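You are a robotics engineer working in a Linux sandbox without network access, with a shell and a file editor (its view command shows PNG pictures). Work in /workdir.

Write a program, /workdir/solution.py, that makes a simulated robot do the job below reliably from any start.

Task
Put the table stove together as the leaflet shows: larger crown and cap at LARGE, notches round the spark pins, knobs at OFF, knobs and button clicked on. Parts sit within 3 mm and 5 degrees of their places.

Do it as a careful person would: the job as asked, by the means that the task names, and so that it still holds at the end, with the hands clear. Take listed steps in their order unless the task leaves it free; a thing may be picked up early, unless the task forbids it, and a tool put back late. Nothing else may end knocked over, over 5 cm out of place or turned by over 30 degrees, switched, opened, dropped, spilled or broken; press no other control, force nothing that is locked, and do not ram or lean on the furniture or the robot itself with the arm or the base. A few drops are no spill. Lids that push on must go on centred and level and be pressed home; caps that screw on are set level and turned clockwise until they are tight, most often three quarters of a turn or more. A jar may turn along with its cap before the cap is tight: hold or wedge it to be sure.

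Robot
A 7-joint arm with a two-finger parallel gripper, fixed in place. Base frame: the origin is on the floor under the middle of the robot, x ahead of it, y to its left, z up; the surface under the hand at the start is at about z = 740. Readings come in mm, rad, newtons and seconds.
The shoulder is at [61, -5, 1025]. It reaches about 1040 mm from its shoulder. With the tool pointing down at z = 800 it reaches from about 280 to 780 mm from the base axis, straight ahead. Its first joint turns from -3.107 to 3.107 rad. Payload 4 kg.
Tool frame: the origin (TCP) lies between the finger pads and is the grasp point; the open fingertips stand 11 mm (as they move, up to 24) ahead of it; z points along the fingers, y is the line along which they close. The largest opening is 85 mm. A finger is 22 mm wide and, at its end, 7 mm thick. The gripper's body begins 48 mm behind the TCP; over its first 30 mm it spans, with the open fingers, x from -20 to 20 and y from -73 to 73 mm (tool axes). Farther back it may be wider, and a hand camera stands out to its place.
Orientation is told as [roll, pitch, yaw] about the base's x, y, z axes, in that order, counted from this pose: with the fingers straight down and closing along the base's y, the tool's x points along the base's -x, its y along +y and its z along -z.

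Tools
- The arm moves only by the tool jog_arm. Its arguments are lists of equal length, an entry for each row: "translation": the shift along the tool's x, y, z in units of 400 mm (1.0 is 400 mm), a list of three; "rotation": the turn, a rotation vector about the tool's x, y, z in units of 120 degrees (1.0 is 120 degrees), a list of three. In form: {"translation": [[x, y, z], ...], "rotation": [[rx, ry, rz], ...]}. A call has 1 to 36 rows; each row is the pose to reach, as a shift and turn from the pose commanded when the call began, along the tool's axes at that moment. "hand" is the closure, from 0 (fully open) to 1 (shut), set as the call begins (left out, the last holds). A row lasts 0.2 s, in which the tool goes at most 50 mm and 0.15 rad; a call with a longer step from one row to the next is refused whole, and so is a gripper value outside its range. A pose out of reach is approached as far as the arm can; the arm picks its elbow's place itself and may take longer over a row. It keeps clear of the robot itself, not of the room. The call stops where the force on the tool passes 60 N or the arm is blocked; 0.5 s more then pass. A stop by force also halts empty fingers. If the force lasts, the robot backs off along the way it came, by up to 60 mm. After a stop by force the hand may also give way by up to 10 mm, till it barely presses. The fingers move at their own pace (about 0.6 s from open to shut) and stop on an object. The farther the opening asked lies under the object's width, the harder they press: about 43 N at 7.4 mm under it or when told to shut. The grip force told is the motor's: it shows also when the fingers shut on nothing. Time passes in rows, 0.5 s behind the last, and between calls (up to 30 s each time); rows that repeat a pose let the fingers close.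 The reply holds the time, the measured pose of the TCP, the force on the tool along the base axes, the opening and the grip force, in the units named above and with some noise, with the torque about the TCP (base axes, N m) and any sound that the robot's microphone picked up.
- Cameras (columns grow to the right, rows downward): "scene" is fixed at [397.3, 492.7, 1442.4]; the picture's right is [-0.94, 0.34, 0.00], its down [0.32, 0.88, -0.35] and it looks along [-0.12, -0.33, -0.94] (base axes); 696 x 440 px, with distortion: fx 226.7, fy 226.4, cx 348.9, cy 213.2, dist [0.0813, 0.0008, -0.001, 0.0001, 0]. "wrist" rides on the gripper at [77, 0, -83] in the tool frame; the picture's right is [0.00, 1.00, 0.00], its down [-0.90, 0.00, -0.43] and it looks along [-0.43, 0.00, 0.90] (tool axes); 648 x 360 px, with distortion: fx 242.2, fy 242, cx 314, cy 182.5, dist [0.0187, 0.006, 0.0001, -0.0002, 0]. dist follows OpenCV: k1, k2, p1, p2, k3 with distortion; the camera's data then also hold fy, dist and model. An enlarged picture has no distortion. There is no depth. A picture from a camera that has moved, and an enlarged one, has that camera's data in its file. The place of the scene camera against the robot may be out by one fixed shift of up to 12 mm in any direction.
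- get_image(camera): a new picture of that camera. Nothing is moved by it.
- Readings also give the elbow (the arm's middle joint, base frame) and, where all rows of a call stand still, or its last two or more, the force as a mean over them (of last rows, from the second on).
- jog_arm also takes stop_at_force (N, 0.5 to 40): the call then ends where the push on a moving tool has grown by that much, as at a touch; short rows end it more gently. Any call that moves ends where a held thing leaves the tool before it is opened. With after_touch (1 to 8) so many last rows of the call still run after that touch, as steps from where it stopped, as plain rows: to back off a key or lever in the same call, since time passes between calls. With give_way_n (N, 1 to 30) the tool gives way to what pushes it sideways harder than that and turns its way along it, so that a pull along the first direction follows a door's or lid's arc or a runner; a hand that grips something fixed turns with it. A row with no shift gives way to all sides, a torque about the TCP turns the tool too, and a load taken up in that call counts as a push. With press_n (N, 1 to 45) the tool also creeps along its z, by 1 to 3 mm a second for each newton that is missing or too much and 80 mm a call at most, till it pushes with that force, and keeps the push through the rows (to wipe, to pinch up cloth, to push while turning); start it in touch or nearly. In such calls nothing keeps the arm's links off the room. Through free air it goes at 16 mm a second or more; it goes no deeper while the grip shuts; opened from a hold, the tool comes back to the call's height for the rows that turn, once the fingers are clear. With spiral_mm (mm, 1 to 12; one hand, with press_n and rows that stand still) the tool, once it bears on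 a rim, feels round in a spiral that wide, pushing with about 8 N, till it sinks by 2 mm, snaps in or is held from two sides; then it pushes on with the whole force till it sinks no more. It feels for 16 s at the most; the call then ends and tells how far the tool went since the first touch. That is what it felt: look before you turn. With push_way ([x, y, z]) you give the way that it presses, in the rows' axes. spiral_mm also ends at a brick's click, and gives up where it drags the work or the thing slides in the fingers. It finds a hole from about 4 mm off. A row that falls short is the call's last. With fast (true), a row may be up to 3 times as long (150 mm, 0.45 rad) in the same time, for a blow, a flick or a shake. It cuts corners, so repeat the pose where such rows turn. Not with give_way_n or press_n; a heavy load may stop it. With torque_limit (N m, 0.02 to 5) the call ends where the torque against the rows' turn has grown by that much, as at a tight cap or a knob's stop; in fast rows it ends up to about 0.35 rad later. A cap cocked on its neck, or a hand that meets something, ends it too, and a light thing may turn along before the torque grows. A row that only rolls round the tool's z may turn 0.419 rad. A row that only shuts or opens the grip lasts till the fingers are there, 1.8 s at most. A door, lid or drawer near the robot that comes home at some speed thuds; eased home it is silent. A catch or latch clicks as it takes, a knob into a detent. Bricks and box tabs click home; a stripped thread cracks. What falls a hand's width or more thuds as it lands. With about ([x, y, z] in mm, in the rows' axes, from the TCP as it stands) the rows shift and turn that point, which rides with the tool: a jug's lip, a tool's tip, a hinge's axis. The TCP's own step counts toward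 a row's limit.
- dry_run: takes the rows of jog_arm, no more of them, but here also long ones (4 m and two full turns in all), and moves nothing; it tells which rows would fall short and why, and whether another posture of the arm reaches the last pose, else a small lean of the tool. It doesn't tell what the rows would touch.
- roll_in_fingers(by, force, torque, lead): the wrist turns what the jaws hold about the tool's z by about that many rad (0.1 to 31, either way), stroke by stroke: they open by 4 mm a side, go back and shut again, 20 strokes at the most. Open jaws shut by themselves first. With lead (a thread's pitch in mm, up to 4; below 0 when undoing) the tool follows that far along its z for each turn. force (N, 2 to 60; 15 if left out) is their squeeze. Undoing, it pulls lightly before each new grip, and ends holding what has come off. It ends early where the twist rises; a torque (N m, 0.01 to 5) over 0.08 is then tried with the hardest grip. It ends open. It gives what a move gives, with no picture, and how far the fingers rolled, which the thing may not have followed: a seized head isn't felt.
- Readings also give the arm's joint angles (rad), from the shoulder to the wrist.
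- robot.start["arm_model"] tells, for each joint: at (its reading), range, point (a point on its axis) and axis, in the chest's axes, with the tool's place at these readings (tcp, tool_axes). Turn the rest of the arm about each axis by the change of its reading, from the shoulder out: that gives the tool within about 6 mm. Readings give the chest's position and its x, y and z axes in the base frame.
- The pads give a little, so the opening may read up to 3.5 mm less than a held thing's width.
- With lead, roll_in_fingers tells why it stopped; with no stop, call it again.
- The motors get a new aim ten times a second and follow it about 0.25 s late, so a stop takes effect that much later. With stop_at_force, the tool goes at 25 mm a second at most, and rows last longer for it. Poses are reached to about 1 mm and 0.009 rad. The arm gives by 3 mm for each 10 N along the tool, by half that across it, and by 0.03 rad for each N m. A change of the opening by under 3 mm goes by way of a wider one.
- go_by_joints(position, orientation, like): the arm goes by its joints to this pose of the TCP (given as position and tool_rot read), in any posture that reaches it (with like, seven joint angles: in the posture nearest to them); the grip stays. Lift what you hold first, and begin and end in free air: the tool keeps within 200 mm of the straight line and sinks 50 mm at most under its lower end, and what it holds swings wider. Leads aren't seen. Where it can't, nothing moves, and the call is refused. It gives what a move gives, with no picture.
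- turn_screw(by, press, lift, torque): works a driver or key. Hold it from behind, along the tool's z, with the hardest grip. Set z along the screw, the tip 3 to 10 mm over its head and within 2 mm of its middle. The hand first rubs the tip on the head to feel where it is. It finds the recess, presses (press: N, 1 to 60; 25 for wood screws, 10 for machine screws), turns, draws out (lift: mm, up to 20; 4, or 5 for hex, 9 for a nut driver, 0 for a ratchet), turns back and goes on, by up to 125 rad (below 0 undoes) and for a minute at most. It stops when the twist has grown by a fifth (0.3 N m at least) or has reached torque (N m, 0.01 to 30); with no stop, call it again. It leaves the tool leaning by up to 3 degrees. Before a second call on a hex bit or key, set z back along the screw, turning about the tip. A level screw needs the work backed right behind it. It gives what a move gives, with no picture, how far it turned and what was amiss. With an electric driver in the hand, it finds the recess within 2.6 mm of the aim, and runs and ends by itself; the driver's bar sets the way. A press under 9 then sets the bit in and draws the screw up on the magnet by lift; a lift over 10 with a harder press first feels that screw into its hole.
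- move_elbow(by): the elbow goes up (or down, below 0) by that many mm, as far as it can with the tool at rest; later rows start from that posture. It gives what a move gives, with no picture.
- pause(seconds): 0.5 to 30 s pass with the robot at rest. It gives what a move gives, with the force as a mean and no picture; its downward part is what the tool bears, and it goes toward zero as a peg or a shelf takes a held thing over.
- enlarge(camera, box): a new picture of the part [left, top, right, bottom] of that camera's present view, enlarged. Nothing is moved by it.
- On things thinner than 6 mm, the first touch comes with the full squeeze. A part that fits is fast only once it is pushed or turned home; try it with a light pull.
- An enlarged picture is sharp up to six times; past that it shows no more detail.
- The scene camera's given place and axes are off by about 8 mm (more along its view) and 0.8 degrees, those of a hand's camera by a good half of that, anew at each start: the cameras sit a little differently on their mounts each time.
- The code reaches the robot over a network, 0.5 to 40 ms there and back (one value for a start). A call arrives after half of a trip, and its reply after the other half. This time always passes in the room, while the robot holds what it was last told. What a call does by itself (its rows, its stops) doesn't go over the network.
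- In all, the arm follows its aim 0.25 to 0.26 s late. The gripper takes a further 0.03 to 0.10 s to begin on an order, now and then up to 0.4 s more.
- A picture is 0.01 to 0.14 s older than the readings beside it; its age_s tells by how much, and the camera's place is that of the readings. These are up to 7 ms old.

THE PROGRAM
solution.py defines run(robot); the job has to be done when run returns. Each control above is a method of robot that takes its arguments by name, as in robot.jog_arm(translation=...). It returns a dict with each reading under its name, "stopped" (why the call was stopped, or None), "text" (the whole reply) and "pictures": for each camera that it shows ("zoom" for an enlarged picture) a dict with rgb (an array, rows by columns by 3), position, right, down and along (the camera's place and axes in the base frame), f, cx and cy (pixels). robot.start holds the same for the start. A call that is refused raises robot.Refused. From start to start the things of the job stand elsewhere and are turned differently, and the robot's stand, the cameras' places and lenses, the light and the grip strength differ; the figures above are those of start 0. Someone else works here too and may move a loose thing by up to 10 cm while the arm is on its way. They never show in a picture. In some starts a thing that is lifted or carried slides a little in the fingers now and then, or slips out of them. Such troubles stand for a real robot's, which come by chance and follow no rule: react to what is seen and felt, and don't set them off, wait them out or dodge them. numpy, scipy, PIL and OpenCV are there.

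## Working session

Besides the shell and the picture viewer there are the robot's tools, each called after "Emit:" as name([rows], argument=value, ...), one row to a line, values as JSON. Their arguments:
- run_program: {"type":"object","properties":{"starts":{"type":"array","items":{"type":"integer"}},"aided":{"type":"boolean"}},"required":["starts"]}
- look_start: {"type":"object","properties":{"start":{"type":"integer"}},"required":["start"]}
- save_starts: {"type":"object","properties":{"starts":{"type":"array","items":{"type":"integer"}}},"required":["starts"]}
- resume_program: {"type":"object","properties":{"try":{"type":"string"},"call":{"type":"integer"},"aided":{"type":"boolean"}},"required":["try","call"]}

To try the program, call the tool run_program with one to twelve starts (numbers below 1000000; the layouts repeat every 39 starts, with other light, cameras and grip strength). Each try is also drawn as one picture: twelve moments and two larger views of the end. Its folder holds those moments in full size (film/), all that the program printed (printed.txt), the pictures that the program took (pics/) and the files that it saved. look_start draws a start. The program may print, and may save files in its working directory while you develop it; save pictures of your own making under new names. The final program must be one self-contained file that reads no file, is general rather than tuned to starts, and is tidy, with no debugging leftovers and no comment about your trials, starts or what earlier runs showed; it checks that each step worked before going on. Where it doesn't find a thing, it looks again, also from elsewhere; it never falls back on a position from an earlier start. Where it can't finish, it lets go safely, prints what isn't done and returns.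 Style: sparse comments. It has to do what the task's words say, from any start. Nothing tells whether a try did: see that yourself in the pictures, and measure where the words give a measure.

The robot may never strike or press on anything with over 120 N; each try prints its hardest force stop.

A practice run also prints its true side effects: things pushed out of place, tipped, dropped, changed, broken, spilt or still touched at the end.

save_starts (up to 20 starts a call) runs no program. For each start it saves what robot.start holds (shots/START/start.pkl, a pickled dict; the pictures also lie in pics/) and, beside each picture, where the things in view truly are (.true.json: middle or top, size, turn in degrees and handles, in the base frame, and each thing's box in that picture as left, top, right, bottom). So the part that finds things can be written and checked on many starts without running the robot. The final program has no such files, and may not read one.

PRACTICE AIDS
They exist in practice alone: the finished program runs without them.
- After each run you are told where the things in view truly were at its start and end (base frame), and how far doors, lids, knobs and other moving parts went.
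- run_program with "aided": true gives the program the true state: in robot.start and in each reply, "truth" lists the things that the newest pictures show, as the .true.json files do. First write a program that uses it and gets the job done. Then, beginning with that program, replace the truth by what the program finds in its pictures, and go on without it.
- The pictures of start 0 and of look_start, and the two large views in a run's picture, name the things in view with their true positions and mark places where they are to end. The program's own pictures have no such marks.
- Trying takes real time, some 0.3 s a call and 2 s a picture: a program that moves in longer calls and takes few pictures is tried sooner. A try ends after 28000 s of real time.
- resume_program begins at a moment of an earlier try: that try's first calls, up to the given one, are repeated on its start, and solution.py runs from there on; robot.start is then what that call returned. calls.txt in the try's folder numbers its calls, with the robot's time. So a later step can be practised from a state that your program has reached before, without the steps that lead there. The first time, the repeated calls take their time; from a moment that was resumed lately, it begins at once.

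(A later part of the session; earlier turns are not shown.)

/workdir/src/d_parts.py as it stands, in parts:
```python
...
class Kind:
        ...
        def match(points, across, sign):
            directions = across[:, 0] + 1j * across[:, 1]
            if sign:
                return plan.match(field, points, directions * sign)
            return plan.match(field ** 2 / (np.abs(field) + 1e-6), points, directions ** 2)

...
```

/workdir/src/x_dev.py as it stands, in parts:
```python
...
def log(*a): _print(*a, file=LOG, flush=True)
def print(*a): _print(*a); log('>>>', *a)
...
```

```bash
cd /workdir; sed -n 170,410p runs/038_start149/log.txt | cut -c1-190 | grep -v '  [0-9]* jog' | head -130; ls runs/038_start149 | head -30
```

```text
down large cap [-0.2  0.5  0.6  0.1 -0.3  0.2] False [-0.6  0.6  3.8]
140 check_load<g large cap score 0.82 sight 0.77 swell 0.2 [-1.5 -0.7 -1.2  1.7  0.   0. ] [581.3 234.6 852.3] lean 0.2 TRUE d=[ 0.3 -0.4 -0.1] yaw 0 tilt 0
140 check_load<g large cap score 0.83 sight 0.78 swell 0.2 [-1.8 -0.6 -1.7  1.7  0.6 -0. ] [580.9 234.5 851.8] lean 0.7 TRUE d=[-0.  -0.5 -0.6] yaw -0 tilt 0
140 check_load<g large cap score 0.82 sight 0.77 swell 0.2 [-1.5 -0.7 -1.2  1.7  0.   0. ] [581.3 234.6 852.3] lean 0.2 TRUE d=[ 0.3 -0.4 -0.1] yaw 0 tilt 0
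slide large cap [-0.  0.  0.  0.  0.  0.] 59.3
down large cap [-0.3  0.2  4.  -0.  -0.2  0.1] True [-0.7  0.  -0.4]
>>> HARNESS cocked large cap
145 looks_seated<is_seated large cap score 0.41 sight 1.00 swell -0.1 [ 3.6  0.2 -0.   0.  -0.   0. ] [579.9 236.  819. ] lean 0.0 TRUE d=[-0.1  0.  -3.4] yaw 0 tilt 5
>>> UNSEATED large cap
>>> Trying again: the large cap does not sit right.
149 stray1 large cap score 0.48 sight 1.00 swell 0.0 [ 0.   0.   0.   0.2 -0.   0. ] [580.3 235.3 821.8] lean 4.9 TRUE d=[ 0.3 -0.3 -0.6] yaw 0 tilt 5
150 stray1 large cap score 0.30 sight 0.60 swell 0.0 [ 0.1 -0.1 -0.2 -0.4 -0.7  0.8] [372.3 272.4 758.8] lean 62.4 TRUE d=[-203.    38.   -66.6] yaw -0 tilt 5
151 stray1 large cap score 0.35 sight 0.83 swell 0.0 [ 0.   0.1  0.  -0.1 -0.  -0.2] [386.2 273.1 726.6] lean 71.0 TRUE d=[-198.9   38.5  -99.6] yaw -0 tilt 5
152 stray1 large cap score 0.50 sight 1.00 swell 0.0 [0.2 0.1 0.  0.  0.1 0.1] [563.7 347.8 785.1] lean 71.8 TRUE d=[-16.3 117.1 -41.1] yaw 0 tilt 5
153 stray1 large cap score 0.61 sight 1.00 swell -0.5 [-0.  -0.   0.1 -0.  -0.5 -0. ] [573.1 334.8 823. ] lean 68.3 TRUE d=[ -7.  104.   -2.9] yaw -0 tilt 5
154 stray1 large cap score 0.63 sight 1.00 swell -0.2 [ 0.1  0.  -0.2  0.1  0.9  0.1] [606.  334.3 824.6] lean 68.8 TRUE d=[ 26.  103.5  -1.4] yaw -0 tilt 5
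155 stray1 large cap score 0.50 sight 1.00 swell 0.1 [-0.1  0.1 -0.  -0.  -0.1 -0.2] [596.1 351.1 776.2] lean 72.2 TRUE d=[ 16.1 120.4 -50.1] yaw 0 tilt 5
156 stray1 large cap score 0.31 sight 1.00 swell 0.0 [ 0.   0.1 -0.1  0.2 -0.6  0.4] [508.5 393.5 774.2] lean 57.8 TRUE d=[-66.8 156.5 -50.8] yaw 0 tilt 5
163 stray3 large cap score 0.22 sight 1.00 swell -0.4 [ 0.  -0.6  0.  -0.1  0.1  0.1] [618.  356.3 810.6] lean 94.0 TRUE d=[ 38.  114.7 -17.8] yaw 0 tilt 5
170 stray3 large cap score 0.23 sight 1.00 swell 1.3 [-0.1 -0.2 -0.  -0.1 -0.1 -0.3] [583.3 346.3 834. ] lean 105.6 TRUE d=[  3.3 104.9   4.5] yaw -0 tilt 5
177 stray3 large cap score 0.25 sight 1.00 swell 0.2 [-0.  -0.3  0.  -0.5 -0.   0.4] [596.1 355.8 763.8] lean 60.1 TRUE d=[ 16.  124.7 -61.4] yaw -0 tilt 5
184 stray3 large cap score 0.22 sight 1.00 swell 0.3 [ 0.1 -0.2  0.  -0.   0.3  0.1] [560.9 345.1 788.6] lean 89.6 TRUE d=[-19.2 114.7 -39.3] yaw 0 tilt 5
>>> search large cap misses
  191 go_ {} [ 482.4  119.1 1084.6] [ 0.26  0.24 -0.01  1.46  0.    1.35  0.  ] [-0.1  0.6 -0.6] 71.4 0.1 
>>> untwist 191
193 stray3 large cap score 0.12 sight 1.00 swell 0.0 [-0.  -0.  -0.1  0.1  0.1 -0. ] [289.5 347.2 785.5] lean 106.8 TRUE d=[-285.2  110.4  -44.1] yaw -0 tilt 5
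196 recognise<examine large cap score 0.36 sight 1.00 swell -0.0 [-0.2  0.3 -0.3  1.6  0.2  0.1] [195.5 241.3 739.8] lean 5.3 TRUE d=[-384.     5.1  -82.6] yaw -0 tilt 5
197 recognise<examine large cap score 0.37 sight 1.00 swell 0.0 [-0.1  0.4 -0.2  1.9  0.   0.1] [195.5 241.4 740. ] lean 5.5 TRUE d=[-384.     5.1  -82.4] yaw -0 tilt 5
198 stray1 large cap score 0.51 sight 1.00 swell -0.0 [-0. -0.  0.  0.  0.  0.] [193.  236.  725.7] lean 0.6 TRUE d=[-386.9    0.   -96.7] yaw 0 tilt 5
199 stray1 large cap score 0.26 sight 1.00 swell -0.0 [ 0.1  0.  -0.1  0.1 -0.1 -0. ] [263.  292.1 778.5] lean 48.3 TRUE d=[-320.8   54.3  -45.8] yaw 0 tilt 5
200 stray1 large cap score 0.37 sight 1.00 swell -0.1 [-0.1  0.1 -0.4  0.4 -0.2  0.1] [203.3 243.4 763.7] lean 30.0 TRUE d=[-377.4   10.2  -59.5] yaw 0 tilt 5
201 stray1 large cap score 0.24 sight 1.00 swell 0.0 [-0. -0.  0.  0. -0. -0.] [416.4 315.1 772.8] lean 111.9 TRUE d=[-168.8   79.1  -57.3] yaw 0 tilt 5
202 stray1 large cap score 0.40 sight 1.00 swell 0.0 [-0.  0.  0. -0. -0. -0.] [408.3 319.6 751.1] lean 68.0 TRUE d=[-166.5   83.6  -74.8] yaw -0 tilt 5
209 stray3 large cap score 0.19 sight 1.00 swell -0.3 [-0.1 -0.1 -0.1  0.1 -0.  -0.2] [184.1 223.8 754.2] lean 115.5 TRUE d=[-395.9   -7.2  -76.2] yaw 0 tilt 5
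216 stray3 large cap score 0.17 sight 1.00 swell 0.0 [ 0.  -0.6 -0.   0.  -0.1  0. ] [424.6 309.7 777.6] lean 93.6 TRUE d=[-161.    73.6  -50.7] yaw -0 tilt 5
223 stray3 large cap score 0.11 sight 1.00 swell 0.1 [-0.   0.1 -0.1  0.3 -0.1  0.1] [194.1 229.2 761.5] lean 42.9 TRUE d=[-389.8   -6.9  -62.4] yaw -0 tilt 5
230 stray3 large cap score 0.20 sight 1.00 swell -0.1 [-0.2  0.1  0.   0.  -0.  -0.2] [267.6 292.9 789. ] lean 62.9 TRUE d=[-312.4   52.   -36.5] yaw 0 tilt 5
>>> search large cap misses
238 stray3 large cap score 0.14 sight 1.00 swell -0.1 [ 0.1 -0.3 -0.  -0.3 -0.6  0.6] [ 296.7 -172.6  782.2] lean 59.4 TRUE d=[-295.5  -10.4   35. ] yaw -0 tilt 0
241 recognise<examine small cap score 0.40 sight 1.00 swell 0.2 [ 0.3 -0.5  1.1 -0.6  0.6 -0.2] [ 251.2 -164.9  747.6] lean 6.1 TRUE d=[-342.1    2.7    3.1] yaw 0 tilt 0
242 stray1 large cap score 0.64 sight 1.00 swell -0.2 [ 0.1 -0.   0.  -0.   0.   0.1] [ 382.8 -188.2  745.9] lean 84.5 TRUE d=[-204.6  -21.2   -3.5] yaw -0 tilt 0
243 stray1 large cap score 0.51 sight 1.00 swell 0.0 [-0.1  0.   0.1  0.1  0.3 -0. ] [ 236.8 -154.6  716.5] lean 0.5 TRUE d=[-356.1   12.4  -27.9] yaw 0 tilt 0
244 stray1 large cap score 0.50 sight 1.00 swell -0.0 [-0.  0. -0.  0. -0. -0.] [ 236.9 -154.6  716.8] lean 0.7 TRUE d=[-356.1   12.4  -27.6] yaw -0 tilt 0
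245 stray1 large cap score 0.36 sight 1.00 swell -0.1 [-0.  -0.2 -0.4 -0.3 -0.3 -0.1] [ 249.6 -159.1  759.8] lean 33.1 TRUE d=[-343.3    4.9   14.5] yaw -0 tilt 0
246 stray1 large cap score 0.35 sight 1.00 swell -0.1 [-0.2 -0.1 -0.2 -0.1 -0.1  0. ] [ 406.  -136.6  751.5] lean 70.4 TRUE d=[-185.4   25.4    3.4] yaw -0 tilt 0
247 stray1 large cap score 0.29 sight 1.00 swell -0.0 [-0.   0.1 -0.   0.   0.  -0.2] [ 306.2 -153.7  776.7] lean 71.5 TRUE d=[-282.7   16.6   28.5] yaw 0 tilt 0
248 stray1 large cap score 0.36 sight 1.00 swell -0.0 [ 0.  -0.   0.  -0.1  0.1  0.2] [ 276.7 -161.5  766.2] lean 60.1 TRUE d=[-311.8    7.4   19. ] yaw 0 tilt 0
249 stray1 large cap score 0.33 sight 1.00 swell 0.1 [ 0.2 -0.5  0.  -0.  -0.   0. ] [411.2 -58.8 801.5] lean 79.2 TRUE d=[-176.3  108.2   52.6] yaw 0 tilt 0
256 stray3 large cap score 0.37 sight 1.00 swell -0.7 [-0.1  0.1 -0.  -0.   0.  -0.4] [ 383.9 -192.   720.8] lean 87.6 TRUE d=[-203.5  -25.   -28.9] yaw -0 tilt 0
263 stray3 large cap score 0.13 sight 1.00 swell -0.2 [-0.1 -0.  -0.1  0.1 -0.1 -0. ] [ 229.8 -145.8  685.2] lean 105.0 TRUE d=[-362.9   26.6  -66.2] yaw -0 tilt 0
270 stray3 large cap score 0.19 sight 1.00 swell -0.3 [ 0.1  0.   0.  -0.2 -0.   0.3] [ 247.3 -159.   745.2] lean 64.1 TRUE d=[-350.7    8.    -2.3] yaw 0 tilt 0
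277 stray3 large cap score 0.14 sight 1.00 swell -0.4 [ 0.1  0.2 -0.1  0.3 -0.5 -0.9] [ 291.8 -152.2  781.8] lean 29.4 TRUE d=[-303.    16.9   36.7] yaw -0 tilt 0
>>> search large cap misses
283 recognise<examine small cap score 0.42 sight 1.00 swell 0.3 [ 0.8  0.2  1.6 -0.1 -0.4  0.2] [272.9  99.1 749.9] lean 4.8 TRUE d=[-307.6 -136.8  -72.6] yaw 0 tilt 5
284 recognise<examine small cap score 0.42 sight 1.00 swell 0.3 [ 0.9  0.2  1.8 -0.3 -0.4  0.4] [272.9  99.2 750. ] lean 4.8 TRUE d=[-307.5 -136.8  -72.5] yaw 0 tilt 5
287 stray1 large cap score 0.34 sight 1.00 swell 0.0 [-0.   0.  -0.1 -0.2  0.4 -0.1] [424.2 -24.5 773.1] lean 96.0 TRUE d=[-174.4  142.5   22.5] yaw 0 tilt 0
288 stray1 large cap score 0.51 sight 1.00 swell -0.0 [-0.  0. -0.  0.  0.  0.] [256.2  93.6 717.2] lean 1.2 TRUE d=[-323.7 -142.3 -105.2] yaw 0 tilt 5
289 stray1 large cap score 0.43 sight 1.00 swell 0.0 [-0.  0. -0. -0.  0.  0.] [407.   16.  773.3] lean 85.2 TRUE d=[-180.5  183.    23.8] yaw 0 tilt 0
290 stray1 large cap score 0.32 sight 1.00 swell 0.0 [ 0.  -0.2 -0.  -0.2 -0.3  0.1] [322.4 125.5 774.4] lean 84.5 TRUE d=[-262.5 -113.1  -53.1] yaw -0 tilt 5
291 stray1 large cap score 0.42 sight 1.00 swell -0.1 [-0.1  0.2 -0.3  0.   0.2  0. ] [267.8  94.4 755.3] lean 31.0 TRUE d=[-311.6 -138.8  -67.9] yaw -0 tilt 5
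292 stray1 large cap score 0.34 sight 1.00 swell -0.1 [-0.3  0.  -0.4  0.4 -0.2  0.1] [301.8 118.8 752.8] lean 33.4 TRUE d=[-280.3 -119.5  -70.5] yaw 0 tilt 5
293 stray1 large cap score 0.36 sight 1.00 swell -0.1 [-0.2 -0.  -0.1 -0.  -0.   0.1] [305.8 107.9 744.2] lean 35.0 TRUE d=[-277.3 -128.6  -79.2] yaw -0 tilt 5
294 stray1 large cap score 0.36 sight 1.00 swell 0.0 [ 0.   0.  -0.1 -0.   0.1 -0.2] [314.8 116.5 782.3] lean 112.8 TRUE d=[-270.  -121.4  -47.9] yaw 0 tilt 5
301 stray3 large cap score 0.16 sight 1.00 swell -0.2 [ 0.1 -0.1 -0.  -0.3 -0.  -0.6] [251.9  89.1 720.2] lean 55.1 TRUE d=[-323.7 -148.2 -104.6] yaw -0 tilt 5
308 stray3 large cap score 0.39 sight 1.00 swell 0.4 [ 1.2 -0.2 -0.  -0.   0.  -0. ] [406.7  -2.8 761.9] lean 98.0 TRUE d=[-180.8  164.2   11.1] yaw -0 tilt 0
315 stray3 large cap score 0.24 sight 1.00 swell 0.5 [ 0.   0.   0.1 -0.  -0.   0.1] [281.9 106.2 777.1] lean 1.2 TRUE d=[-297.9 -129.8  -45.3] yaw 0 tilt 5
322 stray3 large cap score 0.13 sight 1.00 swell 0.6 [-0.1 -0.3 -0.3 -1.8  0.2 -1.3] [309.9 112.6 762.4] lean 23.7 TRUE d=[-269.4 -121.3  -60.4] yaw 0 tilt 5
>>> search large cap misses
325 stray1 large cap score 0.35 sight 1.00 swell 0.0 [ 0.   0.   0.1  0.1 -0.   0.2] [581.1 235.4 821.9] lean 8.7 TRUE d=[ 0.4 -0.2 -0.5] yaw 0 tilt 5
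326 stray1 large cap score 0.56 sight 1.00 swell 0.6 [-0.1  0.1 -0.  -0.1  0.  -0.1] [565.1 326.9 845.5] lean 68.7 TRUE d=[-14.9  96.1  19.5] yaw 0 tilt 5
327 stray1 large cap score 0.68 sight 1.00 swell 0.1 [-0.1  0.   0.   0.  -0.1 -0.1] [575.8 346.4 795. ] lean 69.4 TRUE d=[ -4.2 115.6 -31. ] yaw 0 tilt 5
328 stray1 large cap score 0.60 sight 1.00 swell -0.0 [-0.1  0.5 -0.  -0.   0.  -0. ] [516.5 331.8 833.4] lean 69.3 TRUE d=[-63.5 101.    7.3] yaw -0 tilt 5
329 stray1 large cap score 0.33 sight 0.66 swell 0.0 [ 0.2 -0.3 -0.6 -1.8 -1.4 -0.3] [376.  275.6 741.1] lean 12.9 TRUE d=[-205.2   39.7  -81.4] yaw -0 tilt 5
330 stray1 large cap score 0.32 sight 0.68 swell 0.0 [0.  0.  0.1 0.3 0.1 0.2] [387.3 274.8 758. ] lean 19.8 TRUE d=[-194.5   39.1  -64.8] yaw 0 tilt 5
331 stray1 large cap score 0.62 sight 1.00 swell 0.4 [ 0.2 -0.1  0.  -0.1  0.1  0.1] [564.2 347.3 791.9] lean 69.6 TRUE d=[-15.8 116.6 -34.1] yaw -0 tilt 5
332 stray1 large cap score 0.42 sight 1.00 swell -0.2 [ 0.4 -0.  -0.1 -0.1  0.  -0.2] [540.5 253.4 777.7] lean 58.2 TRUE d=[-43.9  19.  -47.3] yaw -0 tilt 5
339 stray3 large cap score 0.22 sight 1.00 swell 0.2 [-0.1  0.3 -0.   0.6  0.1 -0.6] [583.5 351.6 795.6] lean 99.1 TRUE d=[  3.3 121.1 -33.3] yaw -0 tilt 5
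346 stray3 large cap score 0.23 sight 1.00 swell -0.3 [ 0.   0.1 -0.   0.  -0.   0.1] [576.1 346.2 779.7] lean 94.9 TRUE d=[ -3.9 115.8 -48.7] yaw -0 tilt 5
353 stray3 large cap score 0.25 sight 1.00 swell 0.1 [ 0.  0. -0.  0. -0. -0.] [522.6 344.3 849.6] lean 107.4 TRUE d=[-57.4 103.   19.9] yaw -0 tilt 5
360 stray3 large cap score 0.24 sight 1.00 swell 0.0 [-0.1  0.2 -0.  -0.  -0.1  0.1] [569.5 339.3 857.1] lean 105.5 TRUE d=[-10.5  97.9  27.6] yaw 0 tilt 5
>>> search large cap misses
364 stray1 large cap score 0.66 sight 1.00 swell -0.2 [-0. -0.  0. -0. -0. -0.] [ 701.5 -330.7  794.5] lean 85.8 TRUE d=[ 114.  -163.8   44.9] yaw 0 tilt 0
365 stray1 large cap score 0.22 sight 1.00 swell -0.1 [ 0.2 -0.1 -0.2 -0.  -0.3  0.6] [ 646.4 -107.3  772.7] lean 13.6 TRUE d=[54.7 59.7 28.2] yaw 0 tilt 0
366 stray1 large cap score 0.68 sight 1.00 swell -0.1 [ 0.  -0.1  0.  -0.1  0.3  0.1] [ 559.8 -404.9  769.7] lean 63.5 TRUE d=[ -38.2 -237.9   22.2] yaw -0 tilt 0
367 stray1 large cap score 0.68 sight 1.00 swell -0.0 [-0.  0. -0.  0.  0. -0.] [ 702.3 -398.6  774.4] lean 85.3 TRUE d=[ 114.9 -231.7   24.9] yaw -0 tilt 0
368 stray1 large cap score 0.39 sight 1.00 swell 0.4 [ 0.  -0.4  0.  -0.1  0.  -0. ] [ 622.8 -430.7  795.3] lean 114.1 TRUE d=[  29.9 -258.6   43. ] yaw -0 tilt 0
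369 stray1 large cap score 0.28 sight 1.00 swell 0.1 [ 0.1  0.   0.   0.1 -0.   0.1] [ 660.9 -437.2  774.3] lean 111.2 TRUE d=[  67.9 -265.    22.3] yaw -0 tilt 0
376 stray3 large cap score 0.41 sight 1.00 swell -0.4 [ 0.  -0.1 -0.  -0.  -0.  -0. ] [ 557.2 -397.6  778.6] lean 86.5 TRUE d=[ -41.4 -230.6   28.9] yaw -0 tilt 0
>>> search large cap stray
>>> reopen large crown True
384 stray3 large crown score 0.52 sight 1.00 swell 0.0 [ 0.   0.  -0.   0.   0.  -0.2] [579.9 237.5 840.4] lean 175.1 TRUE d=[-0.1 -3.4 17.4] yaw 2 tilt 0
387 stray1 large crown score 0.57 sight 1.00 swell 0.0 [-0.   0.   0.   0.   0.  -0.2] [578.3 235.8 843.6] lean 171.0 TRUE d=[-0.3 -3.6 20.7] yaw 3 tilt 0
388 stray1 large crown score 0.59 sight 1.00 swell 0.0 [ 0.1  0.   0.   0.4 -0.7 -0.1] [582.  237.1 843.7] lean 169.2 TRUE d=[ 0.2 -3.4 20.9] yaw -61 tilt 0
389 stray1 large crown score 0.60 sight 1.00 swell 0.0 [ 0.  -0.   0.  -0.1 -0.   0.1] [579.3  -5.6 779.9] lean 71.6 TRUE d=[ -0.6 -16.1 -29.9] yaw 179 tilt 0
390 stray1 large crown score 0.46 sight 1.00 swell 0.0 [ 0.1 -0.1 -0.3  0.1 -0.3  0.5] [580.2  25.2 827.9] lean 170.8 TRUE d=[-0.3  3.7  5. ] yaw 178 tilt 0
391 stray1 large crown score 0.41 sight 1.00 swell 0.0 [-0.  -0.   0.1 -0.2  0.  -0.2] [578.2  25.2 817.3] lean 147.1 TRUE d=[-0.6 -0.1 -4.1] yaw -176 tilt 0
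392 stray1 large crown score 0.35 sight 1.00 swell 0.0 [ 0.2  0.3  0.1  0.9 -0.1  0. ] [531.1  35.3 832.9] lean 114.3 TRUE d=[-39.9  14.2  15.8] yaw 43 tilt 0
393 stray1 large crown score 0.61 sight 1.00 swell 0.0 [-0.1  0.   0.  -0.  -0.   0.1] [508.5 396.3 751.4] lean 110.7 TRUE d=[-71.5 146.9 -65.2] yaw 179 tilt 0
394 stray1 large crown score 0.31 sight 1.00 swell 0.0 [ 0.  -0.   0.  -0.1 -0.1 -0.9] [497.1 403.5 757.7] lean 66.7 TRUE d=[-73.9 162.  -51.3] yaw -147 tilt 0
401 stray3 large crown score 0.23 sight 1.00 swell 0.0 [-1.  -0.4  0.1 -0.   0.3 -0.4] [505.7 397.2 763.4] lean 87.6 TRUE d=[-74.3 147.2 -49.1] yaw 178 tilt 0
408 stray3 large crown score 0.30 sight 1.00 swell 0.0 [ 0.   0.  -0.   0.  -0.   0.1] [585.1  18.2 818.1] lean 155.3 TRUE d=[ 0.9 -1.1 -4. ] yaw 61 tilt 0
415 stray3 large crown score 0.42 sight 1.00 swell 0.0 [ 0.5 -1.2  0.5 -5.4 -3.3 -0.5] [579.9 237.1 842.8] lean 175.1 TRUE d=[ 0.4 -3.6 19.8] yaw -59 tilt 0
422 stray3 large crown score 0.42 sight 1.00 swell 0.0 [-0.1  0.6  0.4  2.9  1.3  0.5] [580.  237.8 842. ] lean 173.0 TRUE d=[ 0.3 -3.4 19.1] yaw 1 tilt 0
>>> search large crown misses
425 stray1 large crown score 0.44 sight 1.00 swell 0.0 [-0.1  0.   0.  -0.   0.2 -0.1] [575.6 235.4 839.4] lean 162.8 TRUE d=[-1.5 -4.1 16.9] yaw -120 tilt 0
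calls.txt
f0020_recognise.jpg
f0021_recognise.jpg
f0022_recognise.jpg
f0023_recognise.jpg
f0024_recognise.jpg
f0026_recognise.jpg
f0030_recognise.jpg
f0031_recognise.jpg
f0032_recognise.jpg
f0035_recognise.jpg
f0036_recognise.jpg
f0037_recognise.jpg
f0040_recognise.jpg
f0041_recognise.jpg
f0043_recognise.jpg
f0044_recognise.jpg
f0045_recognise.jpg
f0046_recognise.jpg
f0049_recognise.jpg
f0050_recognise.jpg
f0052_recognise.jpg
f0055_measure.jpg
f0059_pick.jpg
f0062_check_load.jpg
f0067_looks_seated.jpg
f0070_recognise.jpg
f0073_measure.jpg
f0077_pick.jpg
f0080_check_load.jpg
```

```bash
cd /workdir; sed -n 333,420p runs/038_start150/log.txt | cut -c1-220; cat runs/038_start150/printed.txt
```

```text
>>> FELT WRONG small cap
>>> UNSEATED small cap
>>> Trying again: the small cap does not sit right.
  252 jog {'translation': 2} [431.5 316.  906.6] [ 0.58  0.56 -0.18  1.57  0.11  1.02 -0.1 ] [ 1.5  0.1 -0.1] 0.0 17.0 
  253 jog {'translation': 5} [ 384.7  276.  1008.8] [ 0.52  0.21 -0.22  1.76  0.06  1.   -0.06] [-0.6  0.2  0.5] 0.0 16.9 
255 stray1 small cap score 0.46 sight 1.00 swell 0.0 [-0.   0.   0.   0.1  0.  -0. ] [428.1 317.4 821.2] lean 8.1 TRUE d=[-1.  -0.4 -1.2] yaw 0 tilt 6
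256 stray1 small cap score 0.24 sight 1.00 swell 0.0 [ 0.  -0.  -0.   0.2 -0.2  0.2] [507.6 142.8 772.9] lean 71.7 TRUE d=[  77.5 -169.   -53.4] yaw 0 tilt 6
257 stray1 small cap score 0.37 sight 1.00 swell -0.1 [ 0.3 -0.1 -0.3 -0.  -0.2  0.3] [260.3 443.2 818.6] lean 51.0 TRUE d=[-18.1 -34.9  -2.9] yaw 0 tilt 0
258 stray1 small cap score 0.65 sight 1.00 swell -0.7 [-0.5 -0.  -0.  -0.1  0.   0.2] [527.5 234.7 739.6] lean 70.1 TRUE d=[102.2 -86.  -86.5] yaw -0 tilt 6
259 stray1 small cap score 0.47 sight 1.00 swell 0.6 [ 0.3 -0.  -0.   0.1  0.1  0. ] [436.2 122.4 748.5] lean 110.3 TRUE d=[   3.5 -190.9  -81.4] yaw -0 tilt 6
260 stray1 small cap score 0.48 sight 1.00 swell -0.0 [-0.3  0.6 -0.   0.1  0.1  0.1] [549.5 262.6 781.4] lean 114.1 TRUE d=[116.9 -50.8 -48.9] yaw -0 tilt 6
261 stray1 small cap score 0.43 sight 1.00 swell 0.1 [-0.1 -0.2 -0.1 -0.2  0.7 -0. ] [433.6 132.8 774.2] lean 107.9 TRUE d=[   0.8 -180.4  -55.5] yaw 0 tilt 6
262 stray1 small cap score 0.60 sight 0.76 swell 0.1 [-0.  -0.1  0.  -0.   0.  -0.1] [606.7 145.1 763.2] lean 48.3 TRUE d=[ 180.7 -174.8  -61.1] yaw -0 tilt 6
  263 jog {'translation': 7} [471.6 205.7 869.4] [ 0.39  0.47 -0.1   1.9   0.08  0.6  -0.07] [-0.1  0.3 -0.2] 0.0 17.3 
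  265 jog {'translation': 11} [528.1 237.3 882.4] [ 0.46  0.79 -0.27  1.28  0.42  1.3   0.73] [ 0.3 -0.3  0. ] 0.0 17.1 
  267 jog {'translation': 19} [529.  234.5 888.3] [ 0.37  0.77  0.07  1.26 -0.26  1.31 -0.77] [0.1 0.2 0.6] 0.0 17.3 
  268 jog {'translation': 2} [527.9 234.9 884.6] [ 0.37  0.76  0.08  1.31 -0.29  1.26 -0.83] [-0.2  0.1 -1.2] 0.0 17.1 
269 stray3 small cap score 0.31 sight 1.00 swell 0.9 [-0.1 -0.   0.  -0.1  0.1 -0.2] [516.3 234.3 763.3] lean 68.1 TRUE d=[ 90.9 -86.4 -62.6] yaw -0 tilt 6
  270 jog {'translation': 10} [547.5 129.  894.8] [ 0.22  0.51 -0.05  1.73  0.04  0.74 -0.03] [-0.1  0.9 -0.8] 0.0 17.2 
  272 jog {'translation': 12} [606.5 146.3 908.2] [ 0.29  0.85 -0.21  1.06  0.38  1.43  0.83] [ 0.1 -0.9 -0.3] 0.0 17.2 
  274 jog {'translation': 19} [606.9 145.  907.9] [ 0.17  0.85  0.07  1.04 -0.27  1.44 -0.81] [0.3 1.1 0.1] 0.0 17.0 
  275 jog {'translation': 2} [608.3 144.8 908.6] [ 0.17  0.83  0.09  1.06 -0.29  1.42 -0.88] [0.1 0.3 0.1] 0.0 17.1 
276 stray3 small cap score 0.34 sight 1.00 swell -0.2 [ 0.3 -0.1  0.1  0.  -0.  -0.1] [625.1 138.7 776.4] lean 93.1 TRUE d=[ 192.1 -174.4  -51.9] yaw -0 tilt 6
  277 jog {'translation': 14} [494.8 234.  912.7] [ 0.37  0.47 -0.16  1.74  0.1   0.77 -0.09] [ 0.2  0.1 -0.7] 0.0 17.4 
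  279 jog {'translation': 12} [548.6 263.2 925.7] [ 0.48  0.82 -0.31  1.08  0.44  1.47  0.79] [-0.1  0.5  0.2] 0.0 16.9 
  281 jog {'translation': 19} [549.5 263.  927.4] [ 0.37  0.81 -0.01  1.05 -0.21  1.46 -0.85] [ 0.4  0.9 -0.3] 0.0 17.4 
  282 jog {'translation': 2} [550.6 262.7 926.6] [ 0.37  0.8   0.01  1.08 -0.24  1.43 -0.91] [-0.1 -0.4  0.6] 0.0 17.0 
283 stray3 small cap score 0.28 sight 1.00 swell -1.0 [-0.1  0.  -0.   0.   0.   0.3] [553.9 267.7 785.4] lean 106.3 TRUE d=[121.1 -45.5 -44.2] yaw 0 tilt 6
  284 jog {'translation': 10} [378.8 103.6 879.5] [ 0.2   0.23 -0.13  2.27  0.07  0.48 -0.07] [ 0.2 -0.8 -0.7] 0.0 16.9 
  286 jog {'translation': 12} [437.3 123.1 893.5] [ 0.27  0.53 -0.3   1.76  0.4   1.1   0.64] [-0.3  0.6 -0.3] 0.0 16.5 
  288 jog {'translation': 19} [435.9 120.6 893.6] [ 0.21  0.51  0.09  1.76 -0.28  1.09 -0.67] [ 0.6 -0.6 -0.4] 0.0 17.4 
  289 jog {'translation': 2} [437.  120.7 893.5] [ 0.21  0.5   0.1   1.77 -0.3   1.07 -0.72] [-0.1  0.5  0.3] 0.0 17.1 
290 stray3 small cap score 0.28 sight 1.00 swell 0.0 [-0.  -0.   0.1  0.4  0.2 -0.4] [439.3 107.8 754.7] lean 70.4 TRUE d=[   8.9 -204.1  -71.4] yaw 0 tilt 6
>>> search small cap misses
  291 jog {'translation': 16} [ 384.3  277.5 1009.4] [ 0.52  0.21 -0.23  1.77  0.06  0.99 -0.06] [-0.8 -0.3 -0.8] 0.0 16.7 
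294 stray1 small cap score 0.92 sight 1.00 swell 0.0 [ 0.   0.   0.   0.2 -0.1 -0. ] [428.8 316.9 821.5] lean 4.5 TRUE d=[-0.6 -0.4 -0.9] yaw -0 tilt 6
295 stray1 small cap score 0.63 sight 1.00 swell 0.4 [-0.  0. -0. -0. -0.  0.] [516.9 242.1 778.9] lean 67.9 TRUE d=[ 91.5 -78.6 -47. ] yaw -0 tilt 6
296 stray1 small cap score 0.50 sight 1.00 swell 0.2 [ 0.2 -0.   0.  -0.  -0.   0. ] [594.  117.2 782.3] lean 92.8 TRUE d=[ 168.9 -195.9  -46. ] yaw -0 tilt 6
297 stray1 small cap score 0.69 sight 1.00 swell -0.7 [-0.2  0.1 -0.  -0.   0.   0. ] [554.4 266.9 751.1] lean 69.4 TRUE d=[129.1 -53.8 -75. ] yaw 0 tilt 6
298 stray1 small cap score 0.41 sight 1.00 swell 0.3 [-0.1  0.1  0.  -0.  -0.  -0.1] [602.8 132.7 788.6] lean 82.5 TRUE d=[ 169.8 -188.1  -38.6] yaw -0 tilt 6
299 stray1 small cap score 0.55 sight 1.00 swell 0.2 [-0.   0.3 -0.  -0.1  0.   0.2] [546.3 282.8 789.6] lean 73.6 TRUE d=[121.2 -38.  -36.8] yaw 0 tilt 6
300 stray1 small cap score 0.39 sight 1.00 swell -0.0 [ 0.1  0.2 -0.  -0.  -0.   0.1] [541.9 276.8 836.3] lean 113.6 TRUE d=[109.4 -36.5   6. ] yaw 0 tilt 6
301 stray1 small cap score 0.33 sight 1.00 swell -0.0 [ 0.2 -0.3 -0.1 -0.1  0.3  0. ] [332.3 438.4 820.8] lean 88.0 TRUE d=[ 50.2 -33.3  -4. ] yaw -0 tilt 0
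  302 jog {'translation': 3} [382.8 278.5 951. ] [ 0.53  0.28 -0.22  1.88  0.09  0.82 -0.09] [0.9 0.2 0.2] 0.0 17.0 
  304 jog {'translation': 12} [427.6 318.2 967.5] [ 0.65  0.63 -0.37  1.32  0.43  1.44  0.74] [ 1.  -0.4 -0.5] 0.0 17.4 
  306 jog {'translation': 19} [429.  315.8 967. ] [ 0.57  0.61  0.01  1.31 -0.22  1.42 -0.81] [-1.3 -0.2  0.7] 0.0 16.2 
  307 jog {'translation': 2} [430.  315.9 967.4] [ 0.58  0.59  0.03  1.33 -0.24  1.39 -0.88] [ 0.2  0.7 -0.5] 0.0 16.9 
308 stray3 small cap score 0.63 sight 1.00 swell 0.1 [-0.1 -0.1 -0.  -0.4  0.2 -0.4] [427.5 316.2 821.4] lean 6.5 TRUE d=[-0.9 -0.7 -1. ] yaw 0 tilt 6
>>> search small cap stray
  309 jog {'translation': 4, 'hand': 0.25411764705882356} [430.  315.9 967.4] [ 0.58  0.59  0.03  1.33 -0.24  1.39 -0.88] [-0.1  0.3 -0.4] 63.2 0.0 
  310 jog {'translation': 9} [430.7 317.1 896.2] [ 0.6   0.64 -0.12  1.47  0.02  1.14 -0.28] [-0.1 -0.3  0.6] 63.2 0.0 
311 measure<approach small cap score 0.60 sight 1.00 swell 0.0 [-0.1 -0.   0.2 -0.7 -0.1 -0. ] [427.5 316.2 821.6] lean 7.0 TRUE d=[-0.9 -0.6 -0.8] yaw 0 tilt 6
311 measure<approach small cap score 0.54 sight 1.00 swell 0.2 [-0. -0.  0. -0. -0. -0.] [427.4 316.2 821.6] lean 7.0 TRUE d=[-0.9 -0.6 -0.8] yaw 0 tilt 6
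  312 jog {'translation': 2} [430.6 317.1 892.4] [ 0.61  0.65 -0.12  1.46  0.02  1.14 -0.29] [0.1 0.1 0.5] 63.2 0.0 
  313 jog {'translation': 10, 'stop_at_force': 4} [430.7 316.4 847.3] [ 0.61  0.71 -0.11  1.52  0.03  1.03 -0.28] [-0.1  0.  -0.3] 63.2 0.1 
  314 jog {'translation': 4, 'hand': 0.5482352941176472} [430.7 316.4 847.6] [ 0.61  0.71 -0.11  1.52  0.03  1.03 -0.28] [-0.5 -0.9  1.7] 51.3 20.8 
315 pick<make_way small cap score 0.84 sight 0.76 swell 0.3 [ 1.2  0.3 -0.  -1.7 -0.2  0. ] [428.  315.2 821.5] lean 7.0 TRUE d=[-0.4 -0.5 -0.9] yaw 0 tilt 6
315 pick<make_way small cap score 0.83 sight 0.76 swell 0.3 [ 0.   0.   0.  -0.2 -0.   0. ] [428.  315.2 821.6] lean 7.0 TRUE d=[-0.4 -0.4 -0.9] yaw -0 tilt 6
315 pick<make_way small cap score 0.86 sight 0.75 swell 0.3 [ 0.2 -0.   0.3 -0.2 -0.4  0. ] [428.3 315.3 821.8] lean 6.6 TRUE d=[-0.2 -0.4 -0.6] yaw 0 tilt 6
315 pick<make_way small cap score 0.83 sight 0.76 swell 0.3 [ 0.   0.   0.  -0.2 -0.   0. ] [428.  315.2 821.6] lean 7.0 TRUE d=[-0.4 -0.4 -0.9] yaw -0 tilt 6
  316 jog {'translation': 2} [430.9 316.5 877.6] [ 0.61  0.67 -0.11  1.48  0.02  1.11 -0.28] [ 0.4 -1.   0. ] 51.3 21.0 
  317 jog {'translation': 13} [543.   92.7 884.2] [ 0.17  0.61 -0.01  1.56 -0.02  1.   -0.06] [ 0.9 -3.6  0. ] 38.4 0.1 stopped in row 9: the held thing left the tool; the commande
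>>> Trying again: the arm was stopped on its way: stopped in row 9: the held thing left the tool; the commanded pose is now the measured one.
  318 jog {'translation': 2} [540.8  97.2 905.1] [ 0.17  0.58 -0.01  1.54 -0.02  1.06 -0.06] [-0.5 -0.4  0.1] 38.4 0.0 
  319 jog {'translation': 4} [481.2  86.7 957.6] [ 0.17  0.27 -0.04  1.86  0.01  0.84 -0.01] [ 0.4  0.6 -0.3] 38.4 0.0 
321 recognise<examine small cap score 0.93 sight 1.00 swell 0.0 [-0.   0.   0.   0.3  0.1 -0.2] [537.  116.5 743.3] lean 1.4 TRUE d=[-0.9 -0.6 -1.1] yaw -0 tilt 0
322 recognise<examine knob bezel score 0.93 sight 1.00 swell 0.0 [ 0.1  0.1 -0.4  0.3  0.   0. ] [600.9 179.4 743.3] lean 0.2 TRUE d=[-1.1 -0.6 -0.3] yaw -0 tilt 0
>>> search small cap level
  323 jog {'translation': 4} [476.8 104.3 873.4] [ 0.21  0.41 -0.04  2.    0.03  0.57 -0.03] [1.  0.1 0.1] 38.4 0.1 
324 recognise<examine small cap score 0.95 sight 1.00 swell 0.0 [-0.1 -0.1  0.1 -1.2  0.9  0.1] [537.1 116.3 743.6] lean 2.8 TRUE d=[-0.7 -0.6 -0.8] yaw 0 tilt 0
>>> reopen small crown True
  325 jog {'translation': 7} [383.2 279.5 934.3] [ 0.53  0.31 -0.23  1.91  0.1   0.76 -0.1 ] [0.1 0.1 0.2] 38.4 0.0 
  327 jog {'translation': 11} [429.3 320.6 949.1] [ 0.64  0.65 -0.38  1.34  0.44  1.4   0.72] [ 0.1  0.2 -0.1] 38.4 0.0 
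  329 jog {'translation': 19} [432.4 317.4 947.6] [ 0.57  0.64  0.    1.32 -0.22  1.38 -0.81] [ 1.2 -0.3  0.2] 38.4 0.0 
  330 jog {'translation': 2} [431.6 317.1 947.3] [ 0.57  0.62  0.02  1.36 -0.24  1.34 -0.87] [0.1 0.4 0. ] 38.4 0.0 
331 stray3 small crown score 0.97 sight 1.00 swell 0.0 [-0.  0.  0.  0.  0.  0.] [431.6 317.9 802.9] lean 0.1 TRUE d=[-0.4 -0.1 -0.1] yaw 0 tilt 0
  332 jog {'translation': 4, 'hand': 0.28823529411764703} [431.6 317.1 947.2] [ 0.57  0.62  0.02  1.36 -0.24  1.34 -0.87] [-0.7 -0.1  0.4] 60.6 0.1 
  333 jog {'translation': 11} [431.  318.5 884.6] [ 0.59  0.6  -0.18  1.59  0.12  0.96 -0.08] [-0.1 -0.4 -0.2] 60.6 0.1 
334 measure<approach small crown score 0.97 sight 1.00 swell 0.0 [ 0. -0. -0.  0. -0. -0.] [431.6 317.9 802.9] lean 0.1 TRUE d=[-0.4 -0.1 -0.1] yaw 0 tilt 0
334 measure<approach small crown score 0.97 sight 1.00 swell 0.1 [-0. -0.  0.  0. -0. -0.] [431.6 317.9 802.9] lean 0.1 TRUE d=[-0.4 -0.1 -0.1] yaw 0 tilt 0
  335 jog {'translation': 2} [431.1 318.6 879.2] [ 0.59  0.61 -0.18  1.6   0.12  0.95 -0.08] [ 0.1 -0.6  0.2] 60.6 0.1 
  336 jog {'translation': 10, 'stop_at_force': 4} [432.  316.3 834.1] [ 0.59  0.67 -0.17  1.65  0.14  0.83 -0.1 ] [ 0.  -0.4  0.5] 60.6 0.1 
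  337 jog {'translation': 4, 'hand': 0.5823529411764705} [431.4 317.2 834.5] [ 0.59  0.67 -0.17  1.65  0.13  0.83 -0.1 ] [-2.1  2.2  0.5] 49.5 20.9 
338 pick<fill small crown score 0.92 sight 0.79 swell 0.1 [ 0.6  0.8 -0.1 -0.  -0.2 -0.7] [431.4 317.4 802.8] lean 0.1 TRUE d=[-0.5 -0.6 -0.2] yaw -0 tilt 0
338 pick<fill small crown score 0.91 sight 0.79 swell 0.1 [ 0. -0.  0. -0. -0.  0.] [431.5 317.4 802.8] lean 0.1 TRUE d=[-0.5 -0.6 -0.2] yaw -0 tilt 0
338 pick<fill small crown score 0.92 sight 0.79 swell 0.1 [ 0.1 -0.   0.1 -0.  -0.1  0. ] [431.5 317.4 802.9] lean 0.1 TRUE d=[-0.5 -0.6 -0.1] yaw -0 tilt 0
338 pick<fill small crown score 0.91 sight 0.79 swell 0.1 [ 0. -0.  0. -0. -0.  0.] [431.5 317.4 802.8] lean 0.1 TRUE d=[-0.5 -0.6 -0.2] yaw -0 tilt 0
  339 jog {'translation': 2} [430.7 317.  866.1] [ 0.59  0.62 -0.18  1.62  0.13  0.92 -0.09] [-1.3  0.5 -0.1] 49.5 21.0 
Trying again: the large cap does not sit right.
Trying again: the small cap does not sit right.
Trying again: the arm was stopped on its way: stopped in row 9: the held thing left the tool; the commanded pose is now the measured one.
```

```bash
cd /workdir; cat > t59.py <<'E'
import re,glob,collections,numpy as np
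D=collections.defaultdict(list)
for f in sorted(glob.glob('runs/0[23]*/log.txt')):
    for l in open(f):
        m=re.match(r'\d+ (stray\d) (.*?) score ([\d.]+) sight ([\d.]+).*lean ([\d.]+) TRUE d=\[(.*?)\] yaw \S+ tilt (\S+)',l)
        if not m: continue
        d=np.array(m[6].split(),float); ok=np.linalg.norm(d)<(8 if m[1]=='stray3' else 25)
        D[(m[1],m[2].split()[-1],float(m[5])>54,ok)].append((float(m[3]),f[5:8]))
for k in sorted(D):
    s=np.array([x[0] for x in D[k]])
    print(k,len(s),np.percentile(s,[0,10,50,90,100]).round(2), sorted(set(np.round(s,2)))[:12] if k[3] and k[0]=='stray3' else sorted(set(np.round(s,2)))[-8:] if k[0]=='stray3' else '')
E
python3 t59.py | sed 's/np.float64//g; s/np.True_/T/; s/np.False_/F/'
```

```text
('stray1', 'bezel', False, F) 15 [0.17 0.17 0.25 0.49 0.57] 
('stray1', 'bezel', False, T) 6 [0.76 0.76 0.84 0.9  0.93] 
('stray1', 'button', False, F) 3 [0. 0. 0. 0. 0.] 
('stray1', 'button', False, T) 3 [0.87 0.88 0.91 0.93 0.93] 
('stray1', 'button', True, F) 6 [0.29 0.34 0.4  0.52 0.57] 
('stray1', 'button', True, T) 13 [0.85 0.86 0.91 1.   1.  ] 
('stray1', 'cap', False, F) 281 [0.   0.   0.3  0.47 0.72] 
('stray1', 'cap', False, T) 44 [0.12 0.15 0.35 0.75 0.92] 
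('stray1', 'cap', True, F) 121 [0.   0.3  0.49 0.65 0.8 ] 
('stray1', 'cap', True, T) 6 [0.41 0.42 0.47 0.78 0.79] 
('stray1', 'crown', False, F) 142 [0.   0.   0.04 0.69 0.8 ] 
('stray1', 'crown', False, T) 37 [0.   0.   0.23 0.99 1.  ] 
('stray1', 'crown', True, F) 281 [0.2  0.3  0.54 0.69 0.81] 
('stray1', 'crown', True, T) 63 [0.12 0.37 0.5  0.77 0.84] 
('stray1', 'knob', False, F) 103 [0.   0.   0.23 0.36 0.73] 
('stray1', 'knob', False, T) 32 [0.2  0.27 0.6  0.73 0.79] 
('stray1', 'knob', True, F) 119 [0.16 0.31 0.46 0.63 0.92] 
('stray1', 'knob', True, T) 28 [0.42 0.5  0.76 0.84 0.97] 
('stray1', 'pan', False, T) 3 [0.84 0.85 0.9  0.92 0.92] 
('stray1', 'support', False, F) 23 [0.   0.   0.14 0.27 0.33] 
('stray1', 'support', False, T) 2 [0.49 0.54 0.72 0.91 0.96] 
('stray3', 'bezel', False, F) 1 [0.23 0.23 0.23 0.23 0.23] [(0.23)]
('stray3', 'bezel', False, T) 27 [0.64 0.72 0.81 0.85 0.88] [(0.64), (0.69), (0.72), (0.75), (0.76), (0.77), (0.79), (0.81), (0.82), (0.83), (0.84), (0.85)]
('stray3', 'button', False, T) 16 [0.84 0.86 0.96 0.99 0.99] [(0.84), (0.86), (0.87), (0.88), (0.94), (0.95), (0.96), (0.97), (0.98), (0.99)]
('stray3', 'button', True, T) 27 [0.8  0.82 0.86 0.92 0.96] [(0.8), (0.81), (0.82), (0.84), (0.85), (0.86), (0.87), (0.9), (0.94), (0.96)]
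('stray3', 'cap', False, F) 124 [0.   0.   0.13 0.24 0.31] [(0.24), (0.25), (0.26), (0.27), (0.28), (0.29), (0.3), (0.31)]
('stray3', 'cap', False, T) 39 [0.17 0.34 0.53 0.95 0.98] [(0.17), (0.31), (0.33), (0.34), (0.36), (0.37), (0.38), (0.4), (0.41), (0.42), (0.46), (0.47)]
('stray3', 'cap', True, F) 86 [0.11 0.17 0.25 0.63 0.67] [(0.48), (0.52), (0.54), (0.63), (0.64), (0.65), (0.66), (0.67)]
('stray3', 'cap', True, T) 54 [0.44 0.68 0.87 0.95 0.96] [(0.44), (0.45), (0.48), (0.57), (0.62), (0.66), (0.72), (0.77), (0.79), (0.8), (0.82), (0.84)]
('stray3', 'crown', False, F) 9 [0.   0.   0.28 0.32 0.34] [(0.0), (0.26), (0.28), (0.31), (0.32), (0.34)]
('stray3', 'crown', False, T) 23 [0.91 0.93 0.95 0.96 0.98] [(0.91), (0.93), (0.94), (0.95), (0.96), (0.97), (0.98)]
('stray3', 'crown', True, F) 166 [0.08 0.23 0.35 0.56 0.66] [(0.56), (0.57), (0.59), (0.61), (0.63), (0.64), (0.65), (0.66)]
('stray3', 'crown', True, T) 32 [0.3  0.32 0.7  0.78 0.8 ] [(0.3), (0.32), (0.35), (0.62), (0.68), (0.69), (0.7), (0.73), (0.74), (0.76), (0.77), (0.78)]
('stray3', 'knob', False, F) 5 [0.07 0.13 0.21 0.22 0.22] [(0.07), (0.21), (0.22)]
('stray3', 'knob', False, T) 30 [0.19 0.64 0.68 0.94 0.94] [(0.19), (0.63), (0.64), (0.65), (0.66), (0.67), (0.68), (0.72), (0.81), (0.87), (0.91), (0.92)]
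('stray3', 'knob', True, F) 41 [0.13 0.17 0.26 0.35 0.61] [(0.31), (0.32), (0.33), (0.34), (0.35), (0.36), (0.37), (0.61)]
('stray3', 'knob', True, T) 44 [0.39 0.54 0.77 0.8  0.88] [(0.39), (0.47), (0.52), (0.53), (0.54), (0.55), (0.56), (0.57), (0.6), (0.72), (0.73), (0.74)]
('stray3', 'pan', False, T) 6 [0.78 0.78 0.8  0.85 0.87] [(0.78), (0.79), (0.82), (0.83), (0.87)]
('stray3', 'support', False, F) 1 [0.36 0.36 0.36 0.36 0.36] [(0.36)]
('stray3', 'support', False, T) 2 [0.95 0.95 0.95 0.95 0.95] [(0.95)]
```

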